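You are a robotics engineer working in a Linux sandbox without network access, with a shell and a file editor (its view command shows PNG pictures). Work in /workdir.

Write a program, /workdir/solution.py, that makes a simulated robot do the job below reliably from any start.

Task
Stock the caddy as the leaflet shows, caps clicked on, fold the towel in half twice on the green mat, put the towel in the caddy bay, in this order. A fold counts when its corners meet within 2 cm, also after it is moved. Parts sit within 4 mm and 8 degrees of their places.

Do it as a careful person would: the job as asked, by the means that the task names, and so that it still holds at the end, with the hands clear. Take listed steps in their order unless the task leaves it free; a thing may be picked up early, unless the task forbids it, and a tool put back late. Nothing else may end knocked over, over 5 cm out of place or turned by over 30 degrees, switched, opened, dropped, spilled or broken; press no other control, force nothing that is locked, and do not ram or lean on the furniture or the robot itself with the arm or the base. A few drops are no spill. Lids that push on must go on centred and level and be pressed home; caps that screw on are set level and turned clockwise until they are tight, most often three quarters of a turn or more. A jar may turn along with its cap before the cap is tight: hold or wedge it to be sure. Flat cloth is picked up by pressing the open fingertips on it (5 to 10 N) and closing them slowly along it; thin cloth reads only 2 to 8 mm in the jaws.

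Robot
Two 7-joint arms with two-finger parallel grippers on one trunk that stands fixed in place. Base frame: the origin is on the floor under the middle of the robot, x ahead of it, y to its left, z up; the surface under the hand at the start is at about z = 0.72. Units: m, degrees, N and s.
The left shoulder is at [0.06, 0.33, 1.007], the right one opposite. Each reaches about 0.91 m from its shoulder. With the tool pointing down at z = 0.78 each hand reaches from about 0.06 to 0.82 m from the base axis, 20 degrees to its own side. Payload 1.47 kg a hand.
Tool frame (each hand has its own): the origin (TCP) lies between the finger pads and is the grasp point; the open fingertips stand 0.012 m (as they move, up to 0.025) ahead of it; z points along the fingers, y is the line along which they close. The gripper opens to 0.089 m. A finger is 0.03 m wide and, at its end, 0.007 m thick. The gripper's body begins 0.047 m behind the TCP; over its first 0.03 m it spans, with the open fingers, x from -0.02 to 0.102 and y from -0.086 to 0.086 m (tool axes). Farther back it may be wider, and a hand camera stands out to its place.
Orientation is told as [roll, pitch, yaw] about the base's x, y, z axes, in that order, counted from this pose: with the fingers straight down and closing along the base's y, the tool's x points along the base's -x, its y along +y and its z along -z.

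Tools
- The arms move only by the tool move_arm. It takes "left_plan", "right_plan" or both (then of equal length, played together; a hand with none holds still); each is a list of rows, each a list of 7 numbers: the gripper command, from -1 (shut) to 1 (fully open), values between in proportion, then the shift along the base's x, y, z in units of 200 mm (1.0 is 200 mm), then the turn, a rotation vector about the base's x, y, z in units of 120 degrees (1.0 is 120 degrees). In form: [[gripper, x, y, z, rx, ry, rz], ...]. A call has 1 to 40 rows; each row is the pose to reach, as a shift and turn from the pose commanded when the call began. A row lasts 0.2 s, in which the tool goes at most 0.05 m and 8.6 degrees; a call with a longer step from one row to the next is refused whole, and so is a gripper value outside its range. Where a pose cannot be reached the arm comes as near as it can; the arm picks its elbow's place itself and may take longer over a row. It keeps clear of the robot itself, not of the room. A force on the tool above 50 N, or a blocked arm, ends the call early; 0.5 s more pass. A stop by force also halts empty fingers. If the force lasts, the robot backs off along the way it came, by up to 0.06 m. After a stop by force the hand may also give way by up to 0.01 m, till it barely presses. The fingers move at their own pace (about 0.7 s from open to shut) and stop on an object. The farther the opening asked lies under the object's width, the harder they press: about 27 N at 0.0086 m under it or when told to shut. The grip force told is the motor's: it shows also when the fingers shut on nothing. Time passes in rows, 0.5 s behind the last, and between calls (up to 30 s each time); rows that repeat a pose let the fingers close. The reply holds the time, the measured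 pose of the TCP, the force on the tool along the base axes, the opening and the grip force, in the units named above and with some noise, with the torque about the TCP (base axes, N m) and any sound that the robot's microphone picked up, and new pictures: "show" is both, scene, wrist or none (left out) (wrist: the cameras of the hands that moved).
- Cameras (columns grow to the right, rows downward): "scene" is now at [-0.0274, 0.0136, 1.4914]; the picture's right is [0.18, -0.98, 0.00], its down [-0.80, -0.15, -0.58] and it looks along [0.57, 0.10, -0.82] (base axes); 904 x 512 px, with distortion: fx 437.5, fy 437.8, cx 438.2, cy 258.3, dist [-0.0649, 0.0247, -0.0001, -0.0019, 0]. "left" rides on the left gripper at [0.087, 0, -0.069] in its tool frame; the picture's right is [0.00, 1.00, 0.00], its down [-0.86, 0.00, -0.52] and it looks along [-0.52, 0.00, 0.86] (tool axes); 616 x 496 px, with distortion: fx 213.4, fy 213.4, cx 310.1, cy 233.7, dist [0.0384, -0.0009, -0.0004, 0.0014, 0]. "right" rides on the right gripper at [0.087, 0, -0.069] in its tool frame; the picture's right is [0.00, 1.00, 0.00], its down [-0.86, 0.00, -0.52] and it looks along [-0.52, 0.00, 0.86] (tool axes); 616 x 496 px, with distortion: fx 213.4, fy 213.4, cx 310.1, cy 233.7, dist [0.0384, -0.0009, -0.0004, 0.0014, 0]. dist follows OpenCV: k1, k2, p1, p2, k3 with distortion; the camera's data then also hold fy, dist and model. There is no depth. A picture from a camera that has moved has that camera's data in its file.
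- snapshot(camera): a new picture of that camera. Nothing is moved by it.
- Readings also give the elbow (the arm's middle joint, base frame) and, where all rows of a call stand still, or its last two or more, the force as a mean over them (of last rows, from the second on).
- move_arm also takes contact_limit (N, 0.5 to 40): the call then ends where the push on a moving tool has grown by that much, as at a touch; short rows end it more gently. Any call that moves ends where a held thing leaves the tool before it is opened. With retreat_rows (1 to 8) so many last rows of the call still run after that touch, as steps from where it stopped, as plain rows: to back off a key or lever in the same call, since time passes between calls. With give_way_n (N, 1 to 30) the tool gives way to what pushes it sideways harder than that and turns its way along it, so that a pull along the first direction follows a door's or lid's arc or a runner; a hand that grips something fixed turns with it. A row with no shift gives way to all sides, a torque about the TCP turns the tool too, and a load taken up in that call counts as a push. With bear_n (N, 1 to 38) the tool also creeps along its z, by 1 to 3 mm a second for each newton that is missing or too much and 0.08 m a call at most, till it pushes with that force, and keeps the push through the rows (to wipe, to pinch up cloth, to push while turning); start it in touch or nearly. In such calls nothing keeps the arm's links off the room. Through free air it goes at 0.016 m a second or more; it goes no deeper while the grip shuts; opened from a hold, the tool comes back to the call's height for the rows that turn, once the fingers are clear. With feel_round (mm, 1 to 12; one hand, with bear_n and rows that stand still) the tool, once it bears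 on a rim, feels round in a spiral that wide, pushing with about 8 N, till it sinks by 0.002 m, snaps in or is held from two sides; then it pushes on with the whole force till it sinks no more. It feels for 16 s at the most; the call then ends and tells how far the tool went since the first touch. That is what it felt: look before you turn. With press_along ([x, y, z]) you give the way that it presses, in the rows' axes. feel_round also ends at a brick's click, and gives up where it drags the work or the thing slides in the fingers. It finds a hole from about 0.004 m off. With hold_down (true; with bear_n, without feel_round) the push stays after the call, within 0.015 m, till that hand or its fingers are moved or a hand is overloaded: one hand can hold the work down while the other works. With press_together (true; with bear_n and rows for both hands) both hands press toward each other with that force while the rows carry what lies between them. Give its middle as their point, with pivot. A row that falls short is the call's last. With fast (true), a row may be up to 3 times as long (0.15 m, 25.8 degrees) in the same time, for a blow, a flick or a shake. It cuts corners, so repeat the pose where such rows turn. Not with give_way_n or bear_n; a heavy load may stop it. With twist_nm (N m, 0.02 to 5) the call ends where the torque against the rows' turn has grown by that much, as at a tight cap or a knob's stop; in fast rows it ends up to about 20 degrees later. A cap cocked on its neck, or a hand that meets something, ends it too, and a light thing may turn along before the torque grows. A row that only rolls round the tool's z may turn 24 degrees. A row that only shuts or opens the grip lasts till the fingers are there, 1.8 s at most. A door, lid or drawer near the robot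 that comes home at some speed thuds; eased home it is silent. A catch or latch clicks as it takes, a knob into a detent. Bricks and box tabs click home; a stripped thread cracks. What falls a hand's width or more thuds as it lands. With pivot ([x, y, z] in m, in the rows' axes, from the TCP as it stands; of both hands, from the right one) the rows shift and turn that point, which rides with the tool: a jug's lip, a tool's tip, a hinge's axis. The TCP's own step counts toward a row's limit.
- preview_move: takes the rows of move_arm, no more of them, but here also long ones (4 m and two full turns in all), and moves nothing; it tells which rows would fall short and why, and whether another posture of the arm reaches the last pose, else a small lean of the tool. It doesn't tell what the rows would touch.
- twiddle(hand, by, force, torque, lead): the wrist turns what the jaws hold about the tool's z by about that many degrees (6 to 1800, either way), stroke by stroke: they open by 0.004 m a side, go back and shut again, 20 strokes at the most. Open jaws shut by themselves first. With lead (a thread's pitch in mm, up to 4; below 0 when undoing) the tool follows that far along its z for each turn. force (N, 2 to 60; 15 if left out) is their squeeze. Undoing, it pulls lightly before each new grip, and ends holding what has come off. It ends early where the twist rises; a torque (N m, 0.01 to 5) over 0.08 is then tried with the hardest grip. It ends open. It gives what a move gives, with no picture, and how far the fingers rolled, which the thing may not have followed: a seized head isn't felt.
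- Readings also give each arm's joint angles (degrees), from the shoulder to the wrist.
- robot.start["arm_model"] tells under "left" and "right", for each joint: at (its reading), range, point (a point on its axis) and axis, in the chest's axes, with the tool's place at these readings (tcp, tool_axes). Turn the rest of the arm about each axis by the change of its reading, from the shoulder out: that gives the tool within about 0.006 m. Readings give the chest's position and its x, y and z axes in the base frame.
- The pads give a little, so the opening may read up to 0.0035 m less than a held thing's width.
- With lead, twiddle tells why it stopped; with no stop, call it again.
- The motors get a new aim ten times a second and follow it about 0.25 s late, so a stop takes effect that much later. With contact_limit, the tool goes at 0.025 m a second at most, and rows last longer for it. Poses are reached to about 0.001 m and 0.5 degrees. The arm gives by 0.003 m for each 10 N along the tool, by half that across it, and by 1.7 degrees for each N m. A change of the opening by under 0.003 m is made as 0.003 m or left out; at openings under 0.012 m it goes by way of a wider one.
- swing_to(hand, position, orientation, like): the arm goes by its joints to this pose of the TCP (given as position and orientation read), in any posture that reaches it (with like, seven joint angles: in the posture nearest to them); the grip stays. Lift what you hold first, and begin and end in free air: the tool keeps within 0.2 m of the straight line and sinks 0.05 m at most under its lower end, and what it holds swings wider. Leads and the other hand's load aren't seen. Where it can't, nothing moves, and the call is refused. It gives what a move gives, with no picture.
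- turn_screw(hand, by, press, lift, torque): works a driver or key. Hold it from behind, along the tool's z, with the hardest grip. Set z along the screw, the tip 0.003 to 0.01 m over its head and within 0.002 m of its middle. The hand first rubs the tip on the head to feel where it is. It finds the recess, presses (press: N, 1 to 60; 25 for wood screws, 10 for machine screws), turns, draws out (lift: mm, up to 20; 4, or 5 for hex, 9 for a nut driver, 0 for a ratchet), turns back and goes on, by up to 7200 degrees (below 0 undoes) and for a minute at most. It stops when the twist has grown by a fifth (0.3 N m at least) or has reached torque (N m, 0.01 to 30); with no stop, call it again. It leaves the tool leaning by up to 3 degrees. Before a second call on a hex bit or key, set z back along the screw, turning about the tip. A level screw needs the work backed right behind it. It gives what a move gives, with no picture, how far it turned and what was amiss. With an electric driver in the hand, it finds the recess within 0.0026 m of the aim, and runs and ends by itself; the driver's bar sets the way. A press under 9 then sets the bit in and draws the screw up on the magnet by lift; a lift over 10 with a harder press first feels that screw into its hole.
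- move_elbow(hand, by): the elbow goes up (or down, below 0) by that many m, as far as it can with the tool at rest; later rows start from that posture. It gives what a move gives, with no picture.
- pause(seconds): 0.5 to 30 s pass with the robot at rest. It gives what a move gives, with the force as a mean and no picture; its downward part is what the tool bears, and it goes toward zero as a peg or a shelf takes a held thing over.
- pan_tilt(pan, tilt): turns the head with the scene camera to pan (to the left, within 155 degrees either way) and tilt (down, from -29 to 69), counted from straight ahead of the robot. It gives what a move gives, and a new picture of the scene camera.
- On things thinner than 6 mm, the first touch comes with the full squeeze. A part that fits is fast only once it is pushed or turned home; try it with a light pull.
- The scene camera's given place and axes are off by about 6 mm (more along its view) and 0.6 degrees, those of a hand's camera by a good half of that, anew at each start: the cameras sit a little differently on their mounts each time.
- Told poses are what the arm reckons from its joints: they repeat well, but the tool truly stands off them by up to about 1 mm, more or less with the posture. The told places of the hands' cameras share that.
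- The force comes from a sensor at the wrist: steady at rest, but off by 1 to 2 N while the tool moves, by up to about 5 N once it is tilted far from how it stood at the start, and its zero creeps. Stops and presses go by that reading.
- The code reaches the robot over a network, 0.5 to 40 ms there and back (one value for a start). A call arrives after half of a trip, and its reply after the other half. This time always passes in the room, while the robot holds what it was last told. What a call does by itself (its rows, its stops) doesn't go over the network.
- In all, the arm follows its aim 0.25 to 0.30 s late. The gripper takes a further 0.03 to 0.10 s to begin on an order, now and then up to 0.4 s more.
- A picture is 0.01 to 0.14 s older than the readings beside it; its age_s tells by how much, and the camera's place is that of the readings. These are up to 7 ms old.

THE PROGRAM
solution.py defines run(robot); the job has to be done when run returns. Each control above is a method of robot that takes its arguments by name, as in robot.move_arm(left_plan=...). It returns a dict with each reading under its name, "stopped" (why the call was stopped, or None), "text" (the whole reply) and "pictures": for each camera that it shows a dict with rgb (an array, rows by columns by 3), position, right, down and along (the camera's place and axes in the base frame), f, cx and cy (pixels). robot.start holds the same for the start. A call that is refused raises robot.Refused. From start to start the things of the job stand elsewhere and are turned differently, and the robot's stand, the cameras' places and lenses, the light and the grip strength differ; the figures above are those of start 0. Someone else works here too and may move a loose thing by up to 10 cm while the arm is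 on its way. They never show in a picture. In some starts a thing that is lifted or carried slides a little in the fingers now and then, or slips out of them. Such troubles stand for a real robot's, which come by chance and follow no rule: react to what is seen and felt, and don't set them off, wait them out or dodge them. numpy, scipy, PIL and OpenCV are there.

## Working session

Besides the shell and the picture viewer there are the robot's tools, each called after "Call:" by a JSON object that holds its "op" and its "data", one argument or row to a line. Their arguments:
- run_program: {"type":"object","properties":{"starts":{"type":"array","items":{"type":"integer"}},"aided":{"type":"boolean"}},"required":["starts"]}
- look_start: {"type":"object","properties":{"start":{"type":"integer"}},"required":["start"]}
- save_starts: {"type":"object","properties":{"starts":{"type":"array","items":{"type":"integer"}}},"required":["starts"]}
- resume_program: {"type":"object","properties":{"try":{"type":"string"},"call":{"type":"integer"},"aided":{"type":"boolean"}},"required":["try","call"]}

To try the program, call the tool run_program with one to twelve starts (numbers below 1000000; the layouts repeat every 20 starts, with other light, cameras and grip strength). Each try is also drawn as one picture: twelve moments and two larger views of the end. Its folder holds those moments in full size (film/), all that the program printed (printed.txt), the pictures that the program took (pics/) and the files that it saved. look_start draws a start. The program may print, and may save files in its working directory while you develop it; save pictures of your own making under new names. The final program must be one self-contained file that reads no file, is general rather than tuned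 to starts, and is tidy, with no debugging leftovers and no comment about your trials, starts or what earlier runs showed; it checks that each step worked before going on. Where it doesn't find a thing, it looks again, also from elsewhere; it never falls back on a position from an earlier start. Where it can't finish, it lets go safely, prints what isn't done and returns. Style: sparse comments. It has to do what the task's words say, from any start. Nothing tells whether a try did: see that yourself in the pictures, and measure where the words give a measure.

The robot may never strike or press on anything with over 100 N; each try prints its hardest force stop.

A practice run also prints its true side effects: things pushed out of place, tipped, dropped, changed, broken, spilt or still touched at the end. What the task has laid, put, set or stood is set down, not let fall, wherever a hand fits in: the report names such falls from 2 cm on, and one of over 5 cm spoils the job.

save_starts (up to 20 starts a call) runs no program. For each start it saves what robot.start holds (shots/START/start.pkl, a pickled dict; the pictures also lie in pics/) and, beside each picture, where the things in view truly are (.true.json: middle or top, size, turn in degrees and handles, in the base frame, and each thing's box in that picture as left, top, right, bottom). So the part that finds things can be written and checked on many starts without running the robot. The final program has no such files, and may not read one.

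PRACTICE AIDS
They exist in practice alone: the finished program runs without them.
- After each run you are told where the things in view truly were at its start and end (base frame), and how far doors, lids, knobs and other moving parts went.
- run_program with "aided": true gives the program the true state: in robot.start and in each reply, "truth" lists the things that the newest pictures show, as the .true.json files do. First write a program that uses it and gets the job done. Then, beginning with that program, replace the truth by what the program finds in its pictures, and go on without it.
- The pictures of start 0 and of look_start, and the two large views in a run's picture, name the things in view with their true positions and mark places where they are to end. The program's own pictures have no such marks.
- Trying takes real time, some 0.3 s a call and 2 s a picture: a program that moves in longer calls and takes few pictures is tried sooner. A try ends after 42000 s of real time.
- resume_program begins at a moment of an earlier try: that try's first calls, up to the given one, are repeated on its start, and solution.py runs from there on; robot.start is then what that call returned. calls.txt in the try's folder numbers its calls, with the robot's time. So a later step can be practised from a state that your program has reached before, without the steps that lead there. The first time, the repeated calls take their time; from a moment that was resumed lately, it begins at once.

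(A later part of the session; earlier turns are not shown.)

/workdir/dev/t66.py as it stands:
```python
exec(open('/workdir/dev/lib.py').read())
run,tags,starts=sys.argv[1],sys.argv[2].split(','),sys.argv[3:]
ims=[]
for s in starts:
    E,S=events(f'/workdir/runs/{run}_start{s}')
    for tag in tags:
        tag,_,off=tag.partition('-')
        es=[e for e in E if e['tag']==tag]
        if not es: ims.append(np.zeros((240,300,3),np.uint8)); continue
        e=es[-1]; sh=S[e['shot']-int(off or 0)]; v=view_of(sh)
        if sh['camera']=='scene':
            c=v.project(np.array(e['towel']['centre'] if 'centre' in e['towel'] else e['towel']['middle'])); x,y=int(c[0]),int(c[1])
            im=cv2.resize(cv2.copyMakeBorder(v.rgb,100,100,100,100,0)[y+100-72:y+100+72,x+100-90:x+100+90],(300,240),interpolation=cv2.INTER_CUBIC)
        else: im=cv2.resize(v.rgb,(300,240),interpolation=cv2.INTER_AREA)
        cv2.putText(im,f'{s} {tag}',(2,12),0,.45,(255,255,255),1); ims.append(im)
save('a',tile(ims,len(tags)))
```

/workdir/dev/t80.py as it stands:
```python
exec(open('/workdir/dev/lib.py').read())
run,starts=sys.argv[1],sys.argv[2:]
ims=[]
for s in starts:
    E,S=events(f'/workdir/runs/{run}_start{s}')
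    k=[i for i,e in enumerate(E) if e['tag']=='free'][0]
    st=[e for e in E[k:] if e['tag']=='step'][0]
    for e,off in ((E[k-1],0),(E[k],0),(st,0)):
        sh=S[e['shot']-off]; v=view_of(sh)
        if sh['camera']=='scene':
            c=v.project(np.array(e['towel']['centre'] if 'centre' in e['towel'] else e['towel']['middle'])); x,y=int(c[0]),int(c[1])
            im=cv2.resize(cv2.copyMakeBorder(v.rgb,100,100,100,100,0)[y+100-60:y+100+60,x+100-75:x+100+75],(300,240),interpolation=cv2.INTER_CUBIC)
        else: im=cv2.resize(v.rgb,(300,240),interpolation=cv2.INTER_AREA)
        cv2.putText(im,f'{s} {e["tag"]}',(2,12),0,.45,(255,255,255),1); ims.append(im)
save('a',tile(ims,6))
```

View /workdir/tmp/a.png

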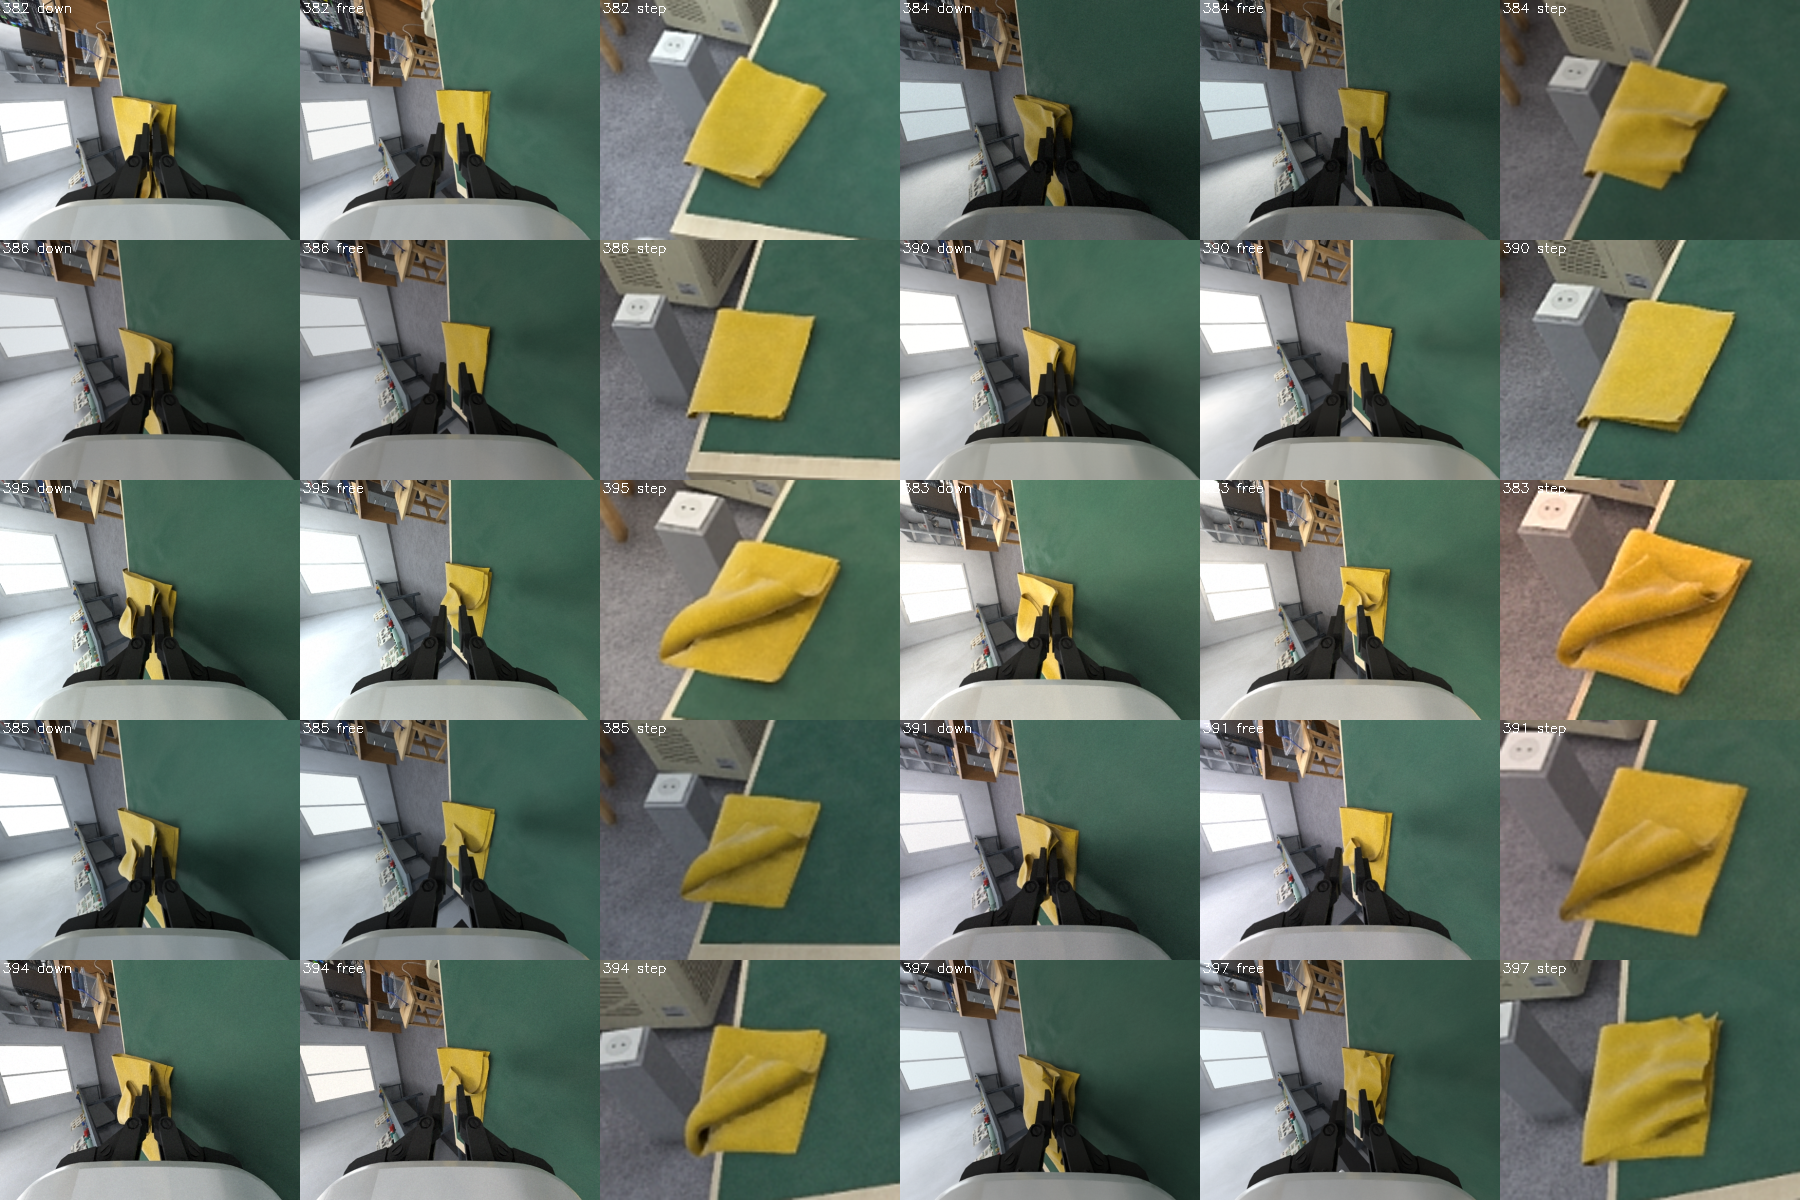

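```bash
cd /workdir; sed -n '/def draw_out/,/def square_up/p' old/60_towel_v16.py; sed -n '/def lift_packet/,/def in_bay/p' old/60_towel_v16.py; grep -n "INSET\|^OVERHANG" old/60_towel_v16.py | head; ls runs | grep ^055; cd dev; python3 t66.py 056 pulled,upright,lean,lean-1,down 382 386 390 383 385 391 394; cp ../tmp/a.png ../tmp/b.png; python3 t80.py 055 $(for d in ../runs/055_start*; do grep -q "M free" $d/log.txt && echo ${d##*start}; done)
```

```text
    def draw_out(self, corners, axis):
        """Draw the strip out until there is enough of its free corner to clamp; returns the corners' new places."""
        lack = 0.023 - self.overhang(corners[0] + self.inset * toward(axis + 90))
        if lack < 0.005:
            return corners
        spot = self.clamp(corners[0] + 0.115 * toward(axis + 90), axis, 0.04, (0.0015, 0.0035))
        shift = lack * toward(axis + 9)
        self.go({'left': [(at(spot + shift, MAT + 0.002),)]}, step=0.005)
        mark(self, 'drawn', 'left', lack=lack)
        self.holding = set()
        self.arms.play({'left': [(*self.arms.aim['left'], 0.04)]})
        self.go({'left': [(at(spot + shift + 0.03 * toward(axis), MAT),)]}, step=0.015)
        return corners + shift

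    def fold_twice(self, corners):
        """Clamp the strip's left end, draw it out until its middle is at the table's edge, and lay it over onto the right end."""
        self.withdraw(['right'])
        axis = heading(corners[0] - corners[1])
        corners = self.draw_out(corners, axis)
        spot = self.clamp(corners[0] + self.inset * toward(axis + 90), axis, 0.045, (0.0015, 0.0035))
        depth = SHORT - (spot - corners[1]) @ toward(axis)
        radius = SHORT / 2 - depth
        far = spot + (radius + 0.011) * toward(axis - math.degrees((LONG / 4 - self.inset) / 0.185))
        self.go({'left': [(at(spot + 0.3 * (far - spot), MAT + 0.012),), (at(far, MAT + 0.05), *self.hands.bearing['left'][:2], -60)]}, step=0.012)
        mark(self, 'pulled', 'scene', depth=depth)
        self.sweep(far, axis, ((-0.27 * radius, 0.73 * radius, -35), (-0.6 * radius, 0.92 * radius, -15), (-0.9 * radius, 0.95 * radius, 0)), 0.02)
        guess = corners[1] + far - spot
        goal = towel_in(self.arms.look('left'), guess, 0.07, 0.001).corner(axis - 135, 0.045)
        axis = heading(far - goal) - math.degrees(math.asin(self.inset / np.linalg.norm(far - goal)))
        mark(self, 'upright', 'scene', goal=goal, guess=guess, axis=axis)
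        end = goal + depth * toward(axis) + self.inset * toward(axis + 90)
        self.sweep(end, axis, ((0.63 * radius, 0.84 * radius, 20), (0.36 * radius, 0.63 * radius, 32)), 0.015)
        mark(self, 'lean', 'both')
        self.sweep(end, axis, ((0.028, 0.055, 40), (0.012, 0.03, 48), (0.004, 0.016, 52)), 0.012)
        mark(self, 'down', 'left')
        self.release(0.014)
        mark(self, 'free', 'left')
        self.lowest = goal

    def square_up(self, quad):
    def lift_packet(self, quad, askew):
        """Clamp the middle of the second crease and let the towel hang; returns how far below and beside the fingers its corners lay."""
        spot = self.clamp(quad.front.mean(0), quad.axis, 0.05, (0.0033, 0.0058), askew)
        self.sweep(spot, quad.axis, ((0, 0.02, -72), (-0.012, 0.05, -55), (-0.045, 0.1, -30), (-0.08, 0.145, -10), (-0.09, 0.17, 0)), 0.015)
        mark(self, 'hanging', 'scene')
        return np.clip((spot - self.lowest) @ turn2(quad.axis) - [0.004, 0], (0.115, 0.07), (0.145, 0.1))

    def carry(self, quad):
        """Draw the hanging towel over the bay's wall, so that it trails smoothly, and lay it down."""
        self.lift_packet(quad, 16)
        bay, self.outward = self.caddy.world(BAY), self.lay + 135
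        self.sweep(bay, self.lay, ((-0.26, 0.17, 0), (-0.25, 0.145, 5)), 0.025)
        self.sweep(bay, self.lay, ((-0.23, 0.125, 10), (-0.19, 0.105, 20), (-0.13, 0.103, 20)), 0.015)
        mark(self, 'trailing', 'scene')
        self.sweep(bay, self.lay, ((-0.06, 0.103, 15), (0.022, 0.103, 0)), 0.015)
        mark(self, 'overbay', 'scene')
        self.sweep(bay, self.lay, ((0.045, 0.06, -5), (0.052, 0.022, -8)), 0.012)
        mark(self, 'laid', 'left')
        self.release(0.014)
        mark(self, 'released', 'left')

    def in_bay(self, outline):
11:OVERHANG, ASKEW, LEVEL = 0.015, 8, -85
055_start360
055_start362
055_start363
055_start364
055_start365
055_start366
055_start369
055_start370
055_start371
055_start375
055_start377
055_start378
```

View /workdir/tmp/b.png

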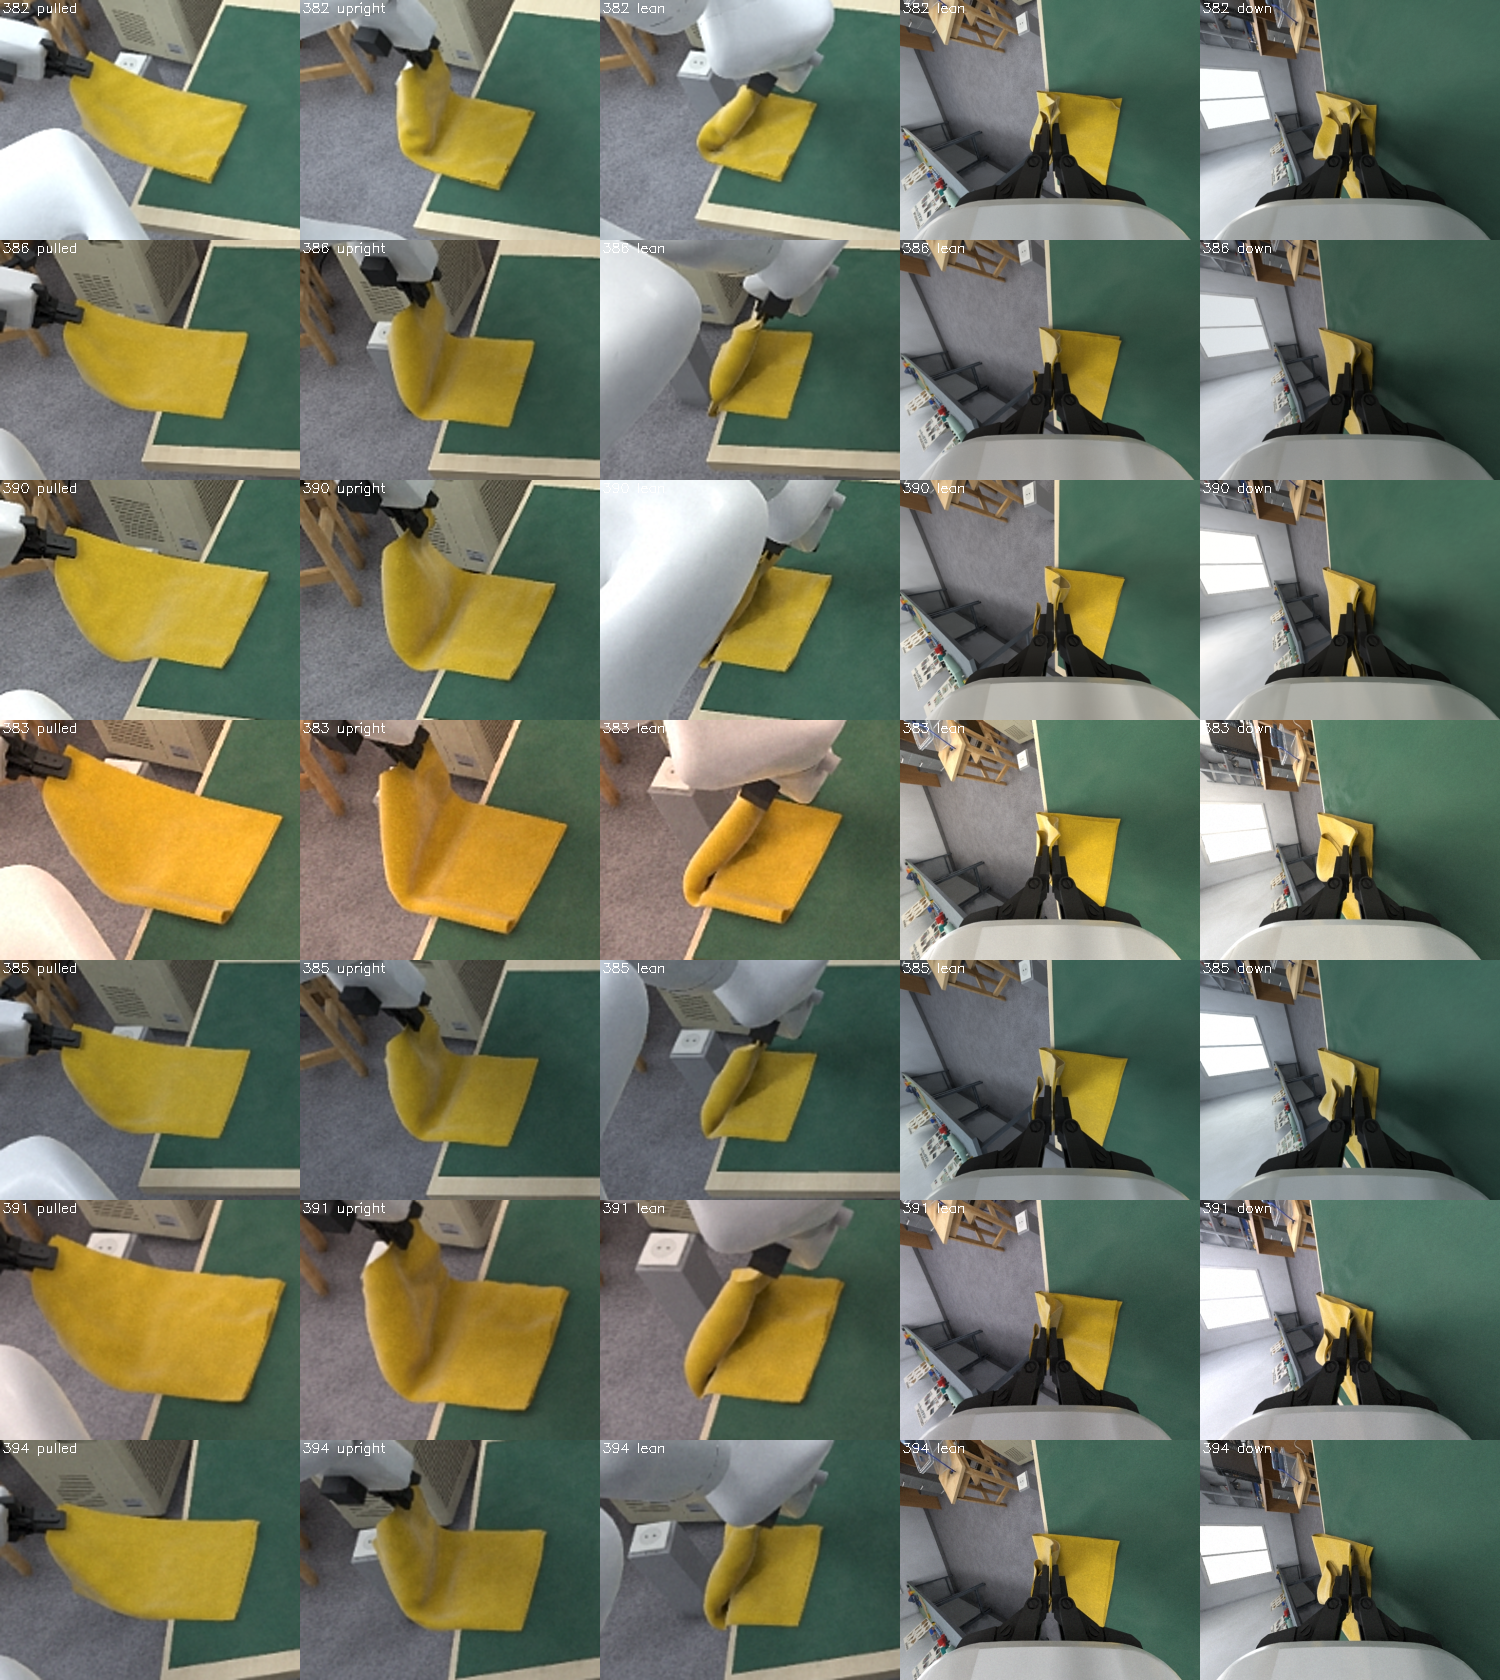

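View /workdir/tmp/a.png

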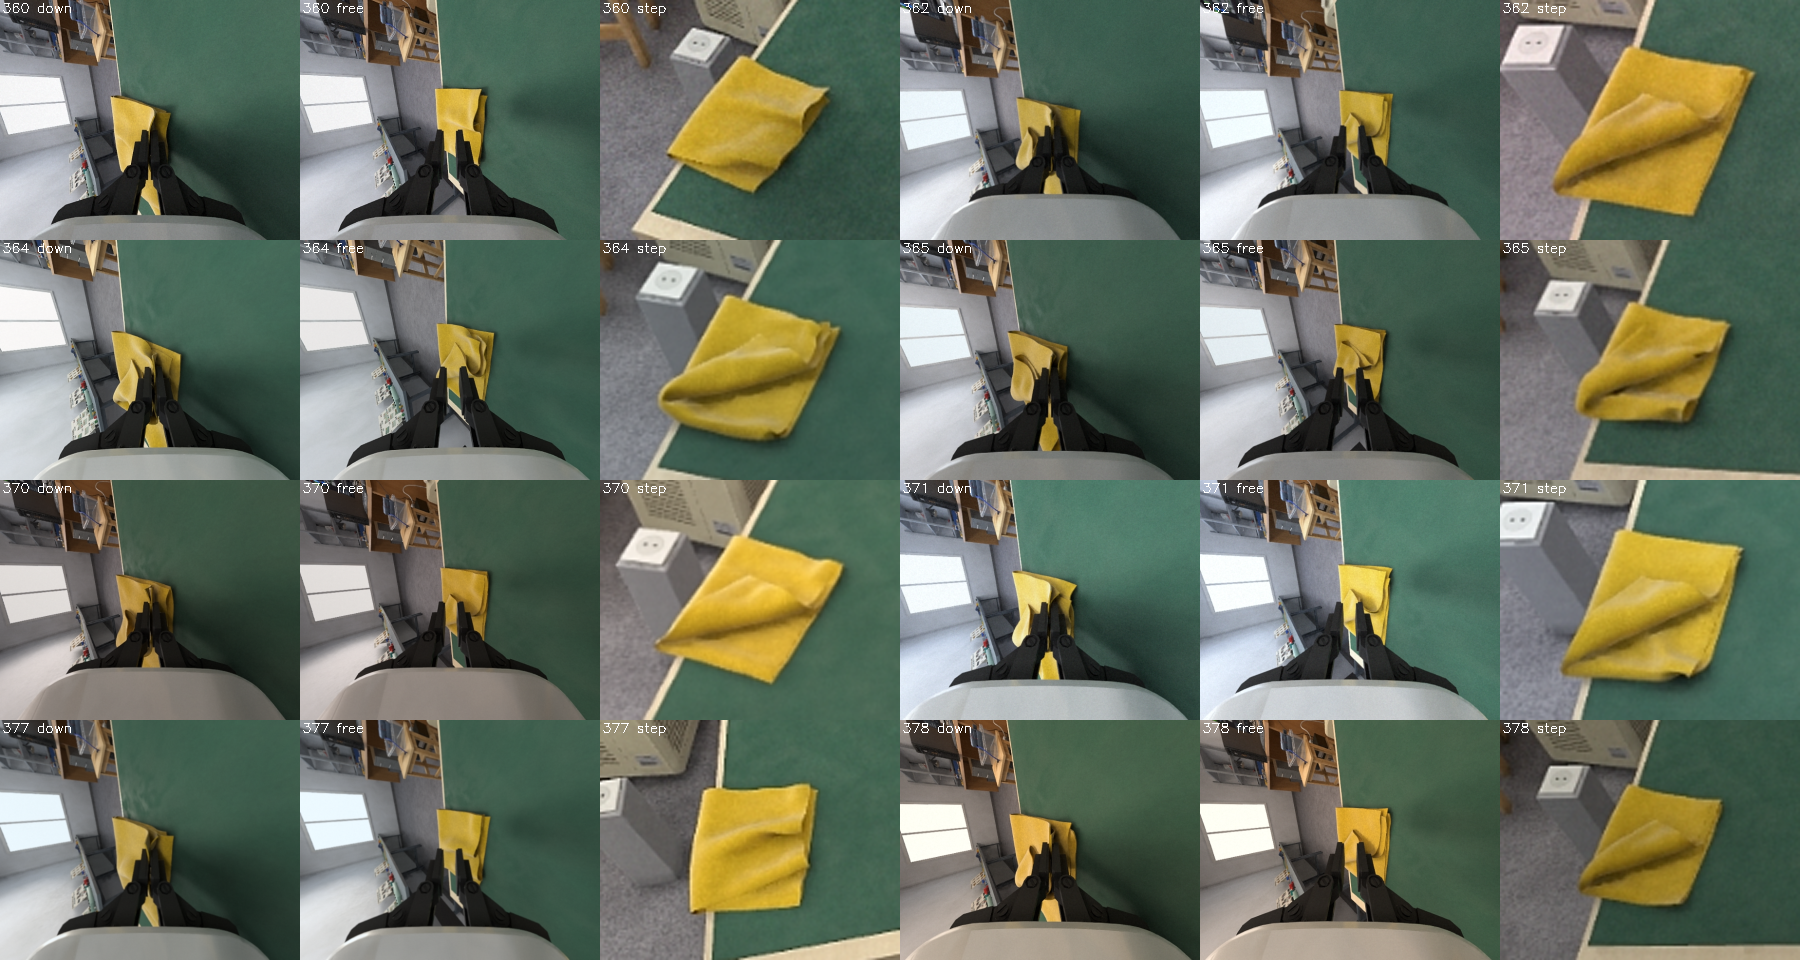

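```bash
cd /workdir; grep -n "inset" dev/e5[3-5].py | cut -c1-220; for r in 052 053 054 055; do for d in runs/${r}_start*; do echo $d $(grep -h "^VARIANT\|^variant\|inset" $d/log.txt | head -1 | cut -c1-80) $(grep -h "M free" $d/log.txt | head -1| cut -c1-60); done; done
```

```text
uched something' x5
dev/e54.py:20:    self.inset = (0.05, 0.065, 0.08)[int(abs(self.arms.robot.start['left_position'][0]) * 1e4 + self.arms.robot.start['pictures']['scene']['cx'] * 10) % 3]
dev/e54.py:21:    log('   INSET', self.inset)
dev/e55.py:19:    self.inset = (0.035, 0.045)[int(self.arms.robot.start['pictures']['scene']['cx'] * 10) % 2]
dev/e55.py:20:    log('   INSET', self.inset)
runs/052_start268
runs/053_start320
runs/053_start321
runs/053_start322
runs/053_start323
runs/053_start325
runs/053_start326
runs/053_start327
runs/053_start329
runs/053_start330
runs/053_start331
runs/053_start334
runs/053_start337
runs/054_start340 M free 339.4 max 113 plies [[-31, 21], [62, 65], [-34, 8]]
runs/054_start342 M free 306.7 max 16 plies [[3, 2], [3, 9], [4, 2]] z [1, 3
runs/054_start343 M free 298.9 max 31 plies [[-1, 4], [5, 30], [6, 21]] z [1
runs/054_start345 M free 308.5 max 65 plies [[-5, 5], [9, 64], [2, 33]] z [6
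runs/054_start346
runs/054_start349
runs/054_start350 M free 304.1 max 207 plies [[5, -2], [4, 10], [177, 46]] z
runs/054_start351 M free 320.8 max 13 plies [[-1, 2], [1, 6], [3, 1]] z [1,
runs/054_start354 M free 392.9 max 32 plies [[2, 1], [1, 32], [14, 21]] z [1
runs/054_start355 M free 310.8 max 73 plies [[3, 3], [-2, 5], [45, 58]] z [2
runs/054_start357
runs/054_start358
runs/055_start360 M free 344.6 max 17 plies [[-5, 1], [2, -1], [-1, -10]] z
runs/055_start362 M free 329.0 max 16 plies [[5, -1], [3, 12], [9, 5]] z [1,
runs/055_start363
runs/055_start364 M free 523.6 max 35 plies [[7, 6], [7, 8], [21, 27]] z [6,
runs/055_start365 M free 476.8 max 15 plies [[-5, 3], [4, 10], [-1, 5]] z [1
runs/055_start366
runs/055_start369
runs/055_start370 M free 396.5 max 8 plies [[-1, 2], [-4, 6], [0, 5]] z [7,
runs/055_start371 M free 341.8 max 16 plies [[-2, 14], [7, 4], [4, 4]] z [1,
runs/055_start375
runs/055_start377 M free 309.9 max 14 plies [[-8, 3], [-1, 2], [-1, 1]] z [5
runs/055_start378 M free 316.7 max 14 plies [[4, -7], [3, 6], [13, -3]] z [7
```

```bash
cd /workdir/dev; which gcc cc g++ clang tcc; python3 -c "import numba" ; python3 -c "import mujoco"; for d in ../runs/054_start*; do grep -q "M free" $d/log.txt && echo ${d##*start} $(grep -h INSET $d/log.txt) $(grep -h "M shut" $d/log.txt | head -1 | cut -c1-110) $(grep -h "EVEN" $d/log.txt | tail -1 | cut -c1-110); done; python3 t80.py 054 $(for d in ../runs/054_start*; do grep -q "M free" $d/log.txt && echo ${d##*start}; done); grep -h "INSET\|M upright" ../runs/055_start*/log.txt | cut -c1-140; echo; for s in 382 383 384 385 386 390 391 394 395 397; do grep -h "M upright" ../runs/056_start$s/log.txt | sed "s/^/$s/" | cut -c1-170; done
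```

```text
340 INSET 0.05 M shut 322.6 o 0.0108 from tip [[-296, -46, 0], [-3, -39, 4], [15, -29, -23]] K1 in 262 goal err {'grip': 2 EVEN 309.6 seen [11, 2] 0 true [[-3, 16], [13, 33]] z [2, 1, -27, 3]
342 INSET 0.065 M shut 293.1 o 0.0029 from tip [[-279, -58, 2], [11, -57, -4], [14, -61, -7]] K1 in 283 goal err {'grip': 2 EVEN 278.5 seen [6, 5] -3 true [[5, 3], [3, -4]] z [-4, 3, -8, 1]
343 INSET 0.065 M shut 284.7 o 0.0024 from tip [[-292, -42, 1], [2, -57, -1], [5, -62, -4]] K1 in 289 goal err {'grip': 27. EVEN 270.3 seen [5, 5] 1 true [[5, 4], [5, 2]] z [-1, 2, -4, 2]
345 INSET 0.08 M shut 294.4 o 0.0027 from tip [[-285, -73, 7], [12, -76, -3], [17, -78, -7]] K1 in 277 goal err {'grip': 2 EVEN 280.9 seen [4, 9] 1 true [[3, 4], [3, 7]] z [-1, 9, -8, 12]
350 INSET 0.08 M shut 287.8 o 0.002 from tip [[-300, -54, 5], [-4, -71, 1], [-9, -76, 0]] K1 in 299 goal err {'grip': 23.0 EVEN 273.0 seen [7, 5] -3 true [[6, -4], [-2, -1]] z [2, 6, 1, 5]
351 INSET 0.08 M shut 306.1 o 0.0029 from tip [[-282, -70, 9], [6, -79, -5], [11, -78, -9]] K1 in 283 goal err {'grip': 22 EVEN 293.1 seen [2, 6] 2 true [[0, 5], [-1, -1]] z [-4, 10, -9, 9]
354 INSET 0.08 M shut 379.3 o 0.0027 from tip [[-278, -73, 5], [13, -70, 8], [9, -77, -9]] K1 in 270 goal err {'grip': 27. EVEN 366.6 seen [9, 7] -3 true [[8, -7], [0, 7]] z [6, 6, -10, 1]
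355 INSET 0.08 M shut 297.4 o 0.0027 from tip [[-270, -99, 5], [22, -70, -2], [6, -64, -14]] K1 in 273 goal err {'grip': 2 EVEN 284.5 seen [9, 6] -2 true [[-6, -15], [3, -2]] z [-3, 6, -14, 2]
   INSET 0.035
  M upright 336.3 o 0.0024 from tip [[-154, -42, -126], [-3, -35, 5], [-1, -34, 16]] K1 in 138 goal err [-10, -2] {'axis': 84.32}
   INSET carry C
   INSET 0.035
  M upright 321.4 o 0.0029 from tip [[-152, -29, -118], [-1, -24, 18], [1, -30, 17]] K1 in 147 goal err [1, -2] {'axis': 80.141}
   INSET carry D
   INSET 0.035
  M upright 515.4 o 0.0041 from tip [[-146, -38, -101], [1, -30, 19], [1, -3, 3]] K1 in 143 goal err [-4, -3] {'axis': 90.308}
   INSET carry D
   INSET carry D
   INSET carry D
   INSET carry D
   INSET carry D
   INSET carry D
   INSET 0.035
  M upright 468.7 o 0.0023 from tip [[-161, -28, -120], [-6, -28, 4], [-3, -32, 13]] K1 in 140 goal err [-6, 2] {'axis': 83.925}
   INSET carry D
   INSET 0.035
  M upright 387.1 o 0.003 from tip [[-152, -39, -113], [-6, -31, 13], [3, -32, 12]] K1 in 143 goal err [-7, -2] {'axis': 82.48}
   INSET carry C
   INSET 0.035
  M upright 334.0 o 0.0027 from tip [[-155, -23, -108], [-12, -25, 14], [1, -30, 19]] K1 in 144 goal err [-5, -4] {'axis': 83.485}
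   INSET carry C
   INSET 0.035
  M upright 301.6 o 0.0027 from tip [[-156, -27, -125], [-7, -33, 9], [3, -28, 21]] K1 in 133 goal err [-6, -1] {'axis': 83.638}
   INSET carry C
   INSET 0.035
  M upright 308.1 o 0.0028 from tip [[-158, -28, -116], [0, -24, 13], [2, -31, 10]] K1 in 150 goal err [-2, -7] {'axis': 81.447}
   INSET carry D

382  M upright 684.5 o 0.0029 from tip [[-156, -19, -119], [-8, -30, 15], [0, -32, 14]] K1 in 143 goal err [-2, -2] {'axis': 76.933, 'lack': 0.005}
382  M upright 989.3 o 0.0031 from tip [[-145, -19, -102], [-7, -31, 19], [13, -28, 1]] K1 in 129 goal err [-6, -1] {'axis': 84.045, 'lack': 0.003}
383  M upright 517.0 o 0.0029 from tip [[-152, -33, -118], [-8, -30, 18], [-7, -32, 18]] K1 in 138 goal err [-2, 0] {'axis': 81.489, 'lack': 0.006}
383  M upright 522.8 o 0.0029 from tip [[-153, -33, -118], [-9, -29, 18], [-9, -31, 17]] K1 in 133 goal err [-2, 1] {'axis': 81.645, 'lack': 0.001}
384  M upright 636.3 o 0.0029 from tip [[-154, -38, -114], [-6, -33, 5], [2, -27, 17]] K1 in 131 goal err [-13, 1] {'axis': 82.411, 'lack': 0.011}
384  M upright 642.1 o 0.0029 from tip [[-155, -34, -114], [-6, -33, 5], [2, -27, 17]] K1 in 119 goal err [-14, -1] {'axis': 83.427, 'lack': 0.001}
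385  M upright 570.1 o 0.0028 from tip [[-153, -29, -117], [-3, -30, 19], [0, -34, 17]] K1 in 132 goal err [-2, -2] {'axis': 86.943, 'lack': 0.007}
385  M upright 576.5 o 0.0028 from tip [[-151, -35, -117], [-4, -31, 19], [-2, -35, 17]] K1 in 124 goal err [-2, -1] {'axis': 87.146, 'lack': -0.001}
386  M upright 588.0 o 0.0029 from tip [[-154, -24, -112], [-6, -31, 15], [-3, -32, 21]] K1 in 126 goal err [-9, -2] {'axis': 86.391, 'lack': 0.007}
386  M upright 593.9 o 0.0029 from tip [[-153, -32, -112], [-6, -31, 15], [-3, -32, 21]] K1 in 119 goal err [-9, -1] {'axis': 86.491, 'lack': 0.001}
390  M upright 597.5 o 0.0029 from tip [[-148, -46, -119], [-3, -30, 14], [-2, -33, 14]] K1 in 124 goal err [-8, -3] {'axis': 88.456, 'lack': 0.007}
390  M upright 603.0 o 0.0029 from tip [[-147, -36, -119], [-3, -29, 14], [-1, -33, 15]] K1 in 114 goal err [-7, -3] {'axis': 89.29, 'lack': -0.003}
391  M upright 585.4 o 0.0029 from tip [[-152, -28, -117], [-5, -28, 17], [0, -31, 19]] K1 in 133 goal err [0, -2] {'axis': 83.583, 'lack': 0.001}
391  M upright 996.8 o 0.0029 from tip [[-154, -25, -116], [-3, -28, 16], [-2, -34, 14]] K1 in 137 goal err [-2, -4] {'axis': 84.254, 'lack': 0.007}
391  M upright 1002.4 o 0.0029 from tip [[-152, -36, -116], [-1, -28, 15], [-2, -33, 14]] K1 in 129 goal err [-1, -2] {'axis': 84.103, 'lack': -0.002}
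394  M upright 682.6 o 0.0029 from tip [[-155, -23, -117], [-2, -29, 18], [-1, -36, 15]] K1 in 141 goal err [-5, -6] {'axis': 80.954, 'lack': 0.011}
394  M upright 688.5 o 0.0029 from tip [[-153, -35, -117], [-1, -28, 18], [-1, -35, 15]] K1 in 130 goal err [-4, -2] {'axis': 80.654, 'lack': -0.001}
395  M upright 541.0 o 0.0027 from tip [[-154, -40, -113], [-3, -31, 14], [3, -35, 15]] K1 in 135 goal err [-9, -3] {'axis': 87.282, 'lack': 0.017}
395  M upright 546.9 o 0.0027 from tip [[-152, -42, -112], [-4, -31, 15], [2, -35, 15]] K1 in 117 goal err [-7, -4] {'axis': 88.206, 'lack': -0.002}
397  M upright 1028.6 o 0.0029 from tip [[-147, -20, -116], [-1, -36, 22], [11, -26, 10]] K1 in 132 goal err [-2, -3] {'axis': 83.94, 'lack': 0.002}which: no gcc in (/usr/local/sbin:/usr/local/bin:/usr/sbin:/usr/bin:/sbin:/bin)
which: no cc in (/usr/local/sbin:/usr/local/bin:/usr/sbin:/usr/bin:/sbin:/bin)
which: no g++ in (/usr/local/sbin:/usr/local/bin:/usr/sbin:/usr/bin:/sbin:/bin)
which: no clang in (/usr/local/sbin:/usr/local/bin:/usr/sbin:/usr/bin:/sbin:/bin)
which: no tcc in (/usr/local/sbin:/usr/local/bin:/usr/sbin:/usr/bin:/sbin:/bin)
Traceback (most recent call last):
  File "<string>", line 1, in <module>
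    import numba
ModuleNotFoundError: No module named 'numba'
```

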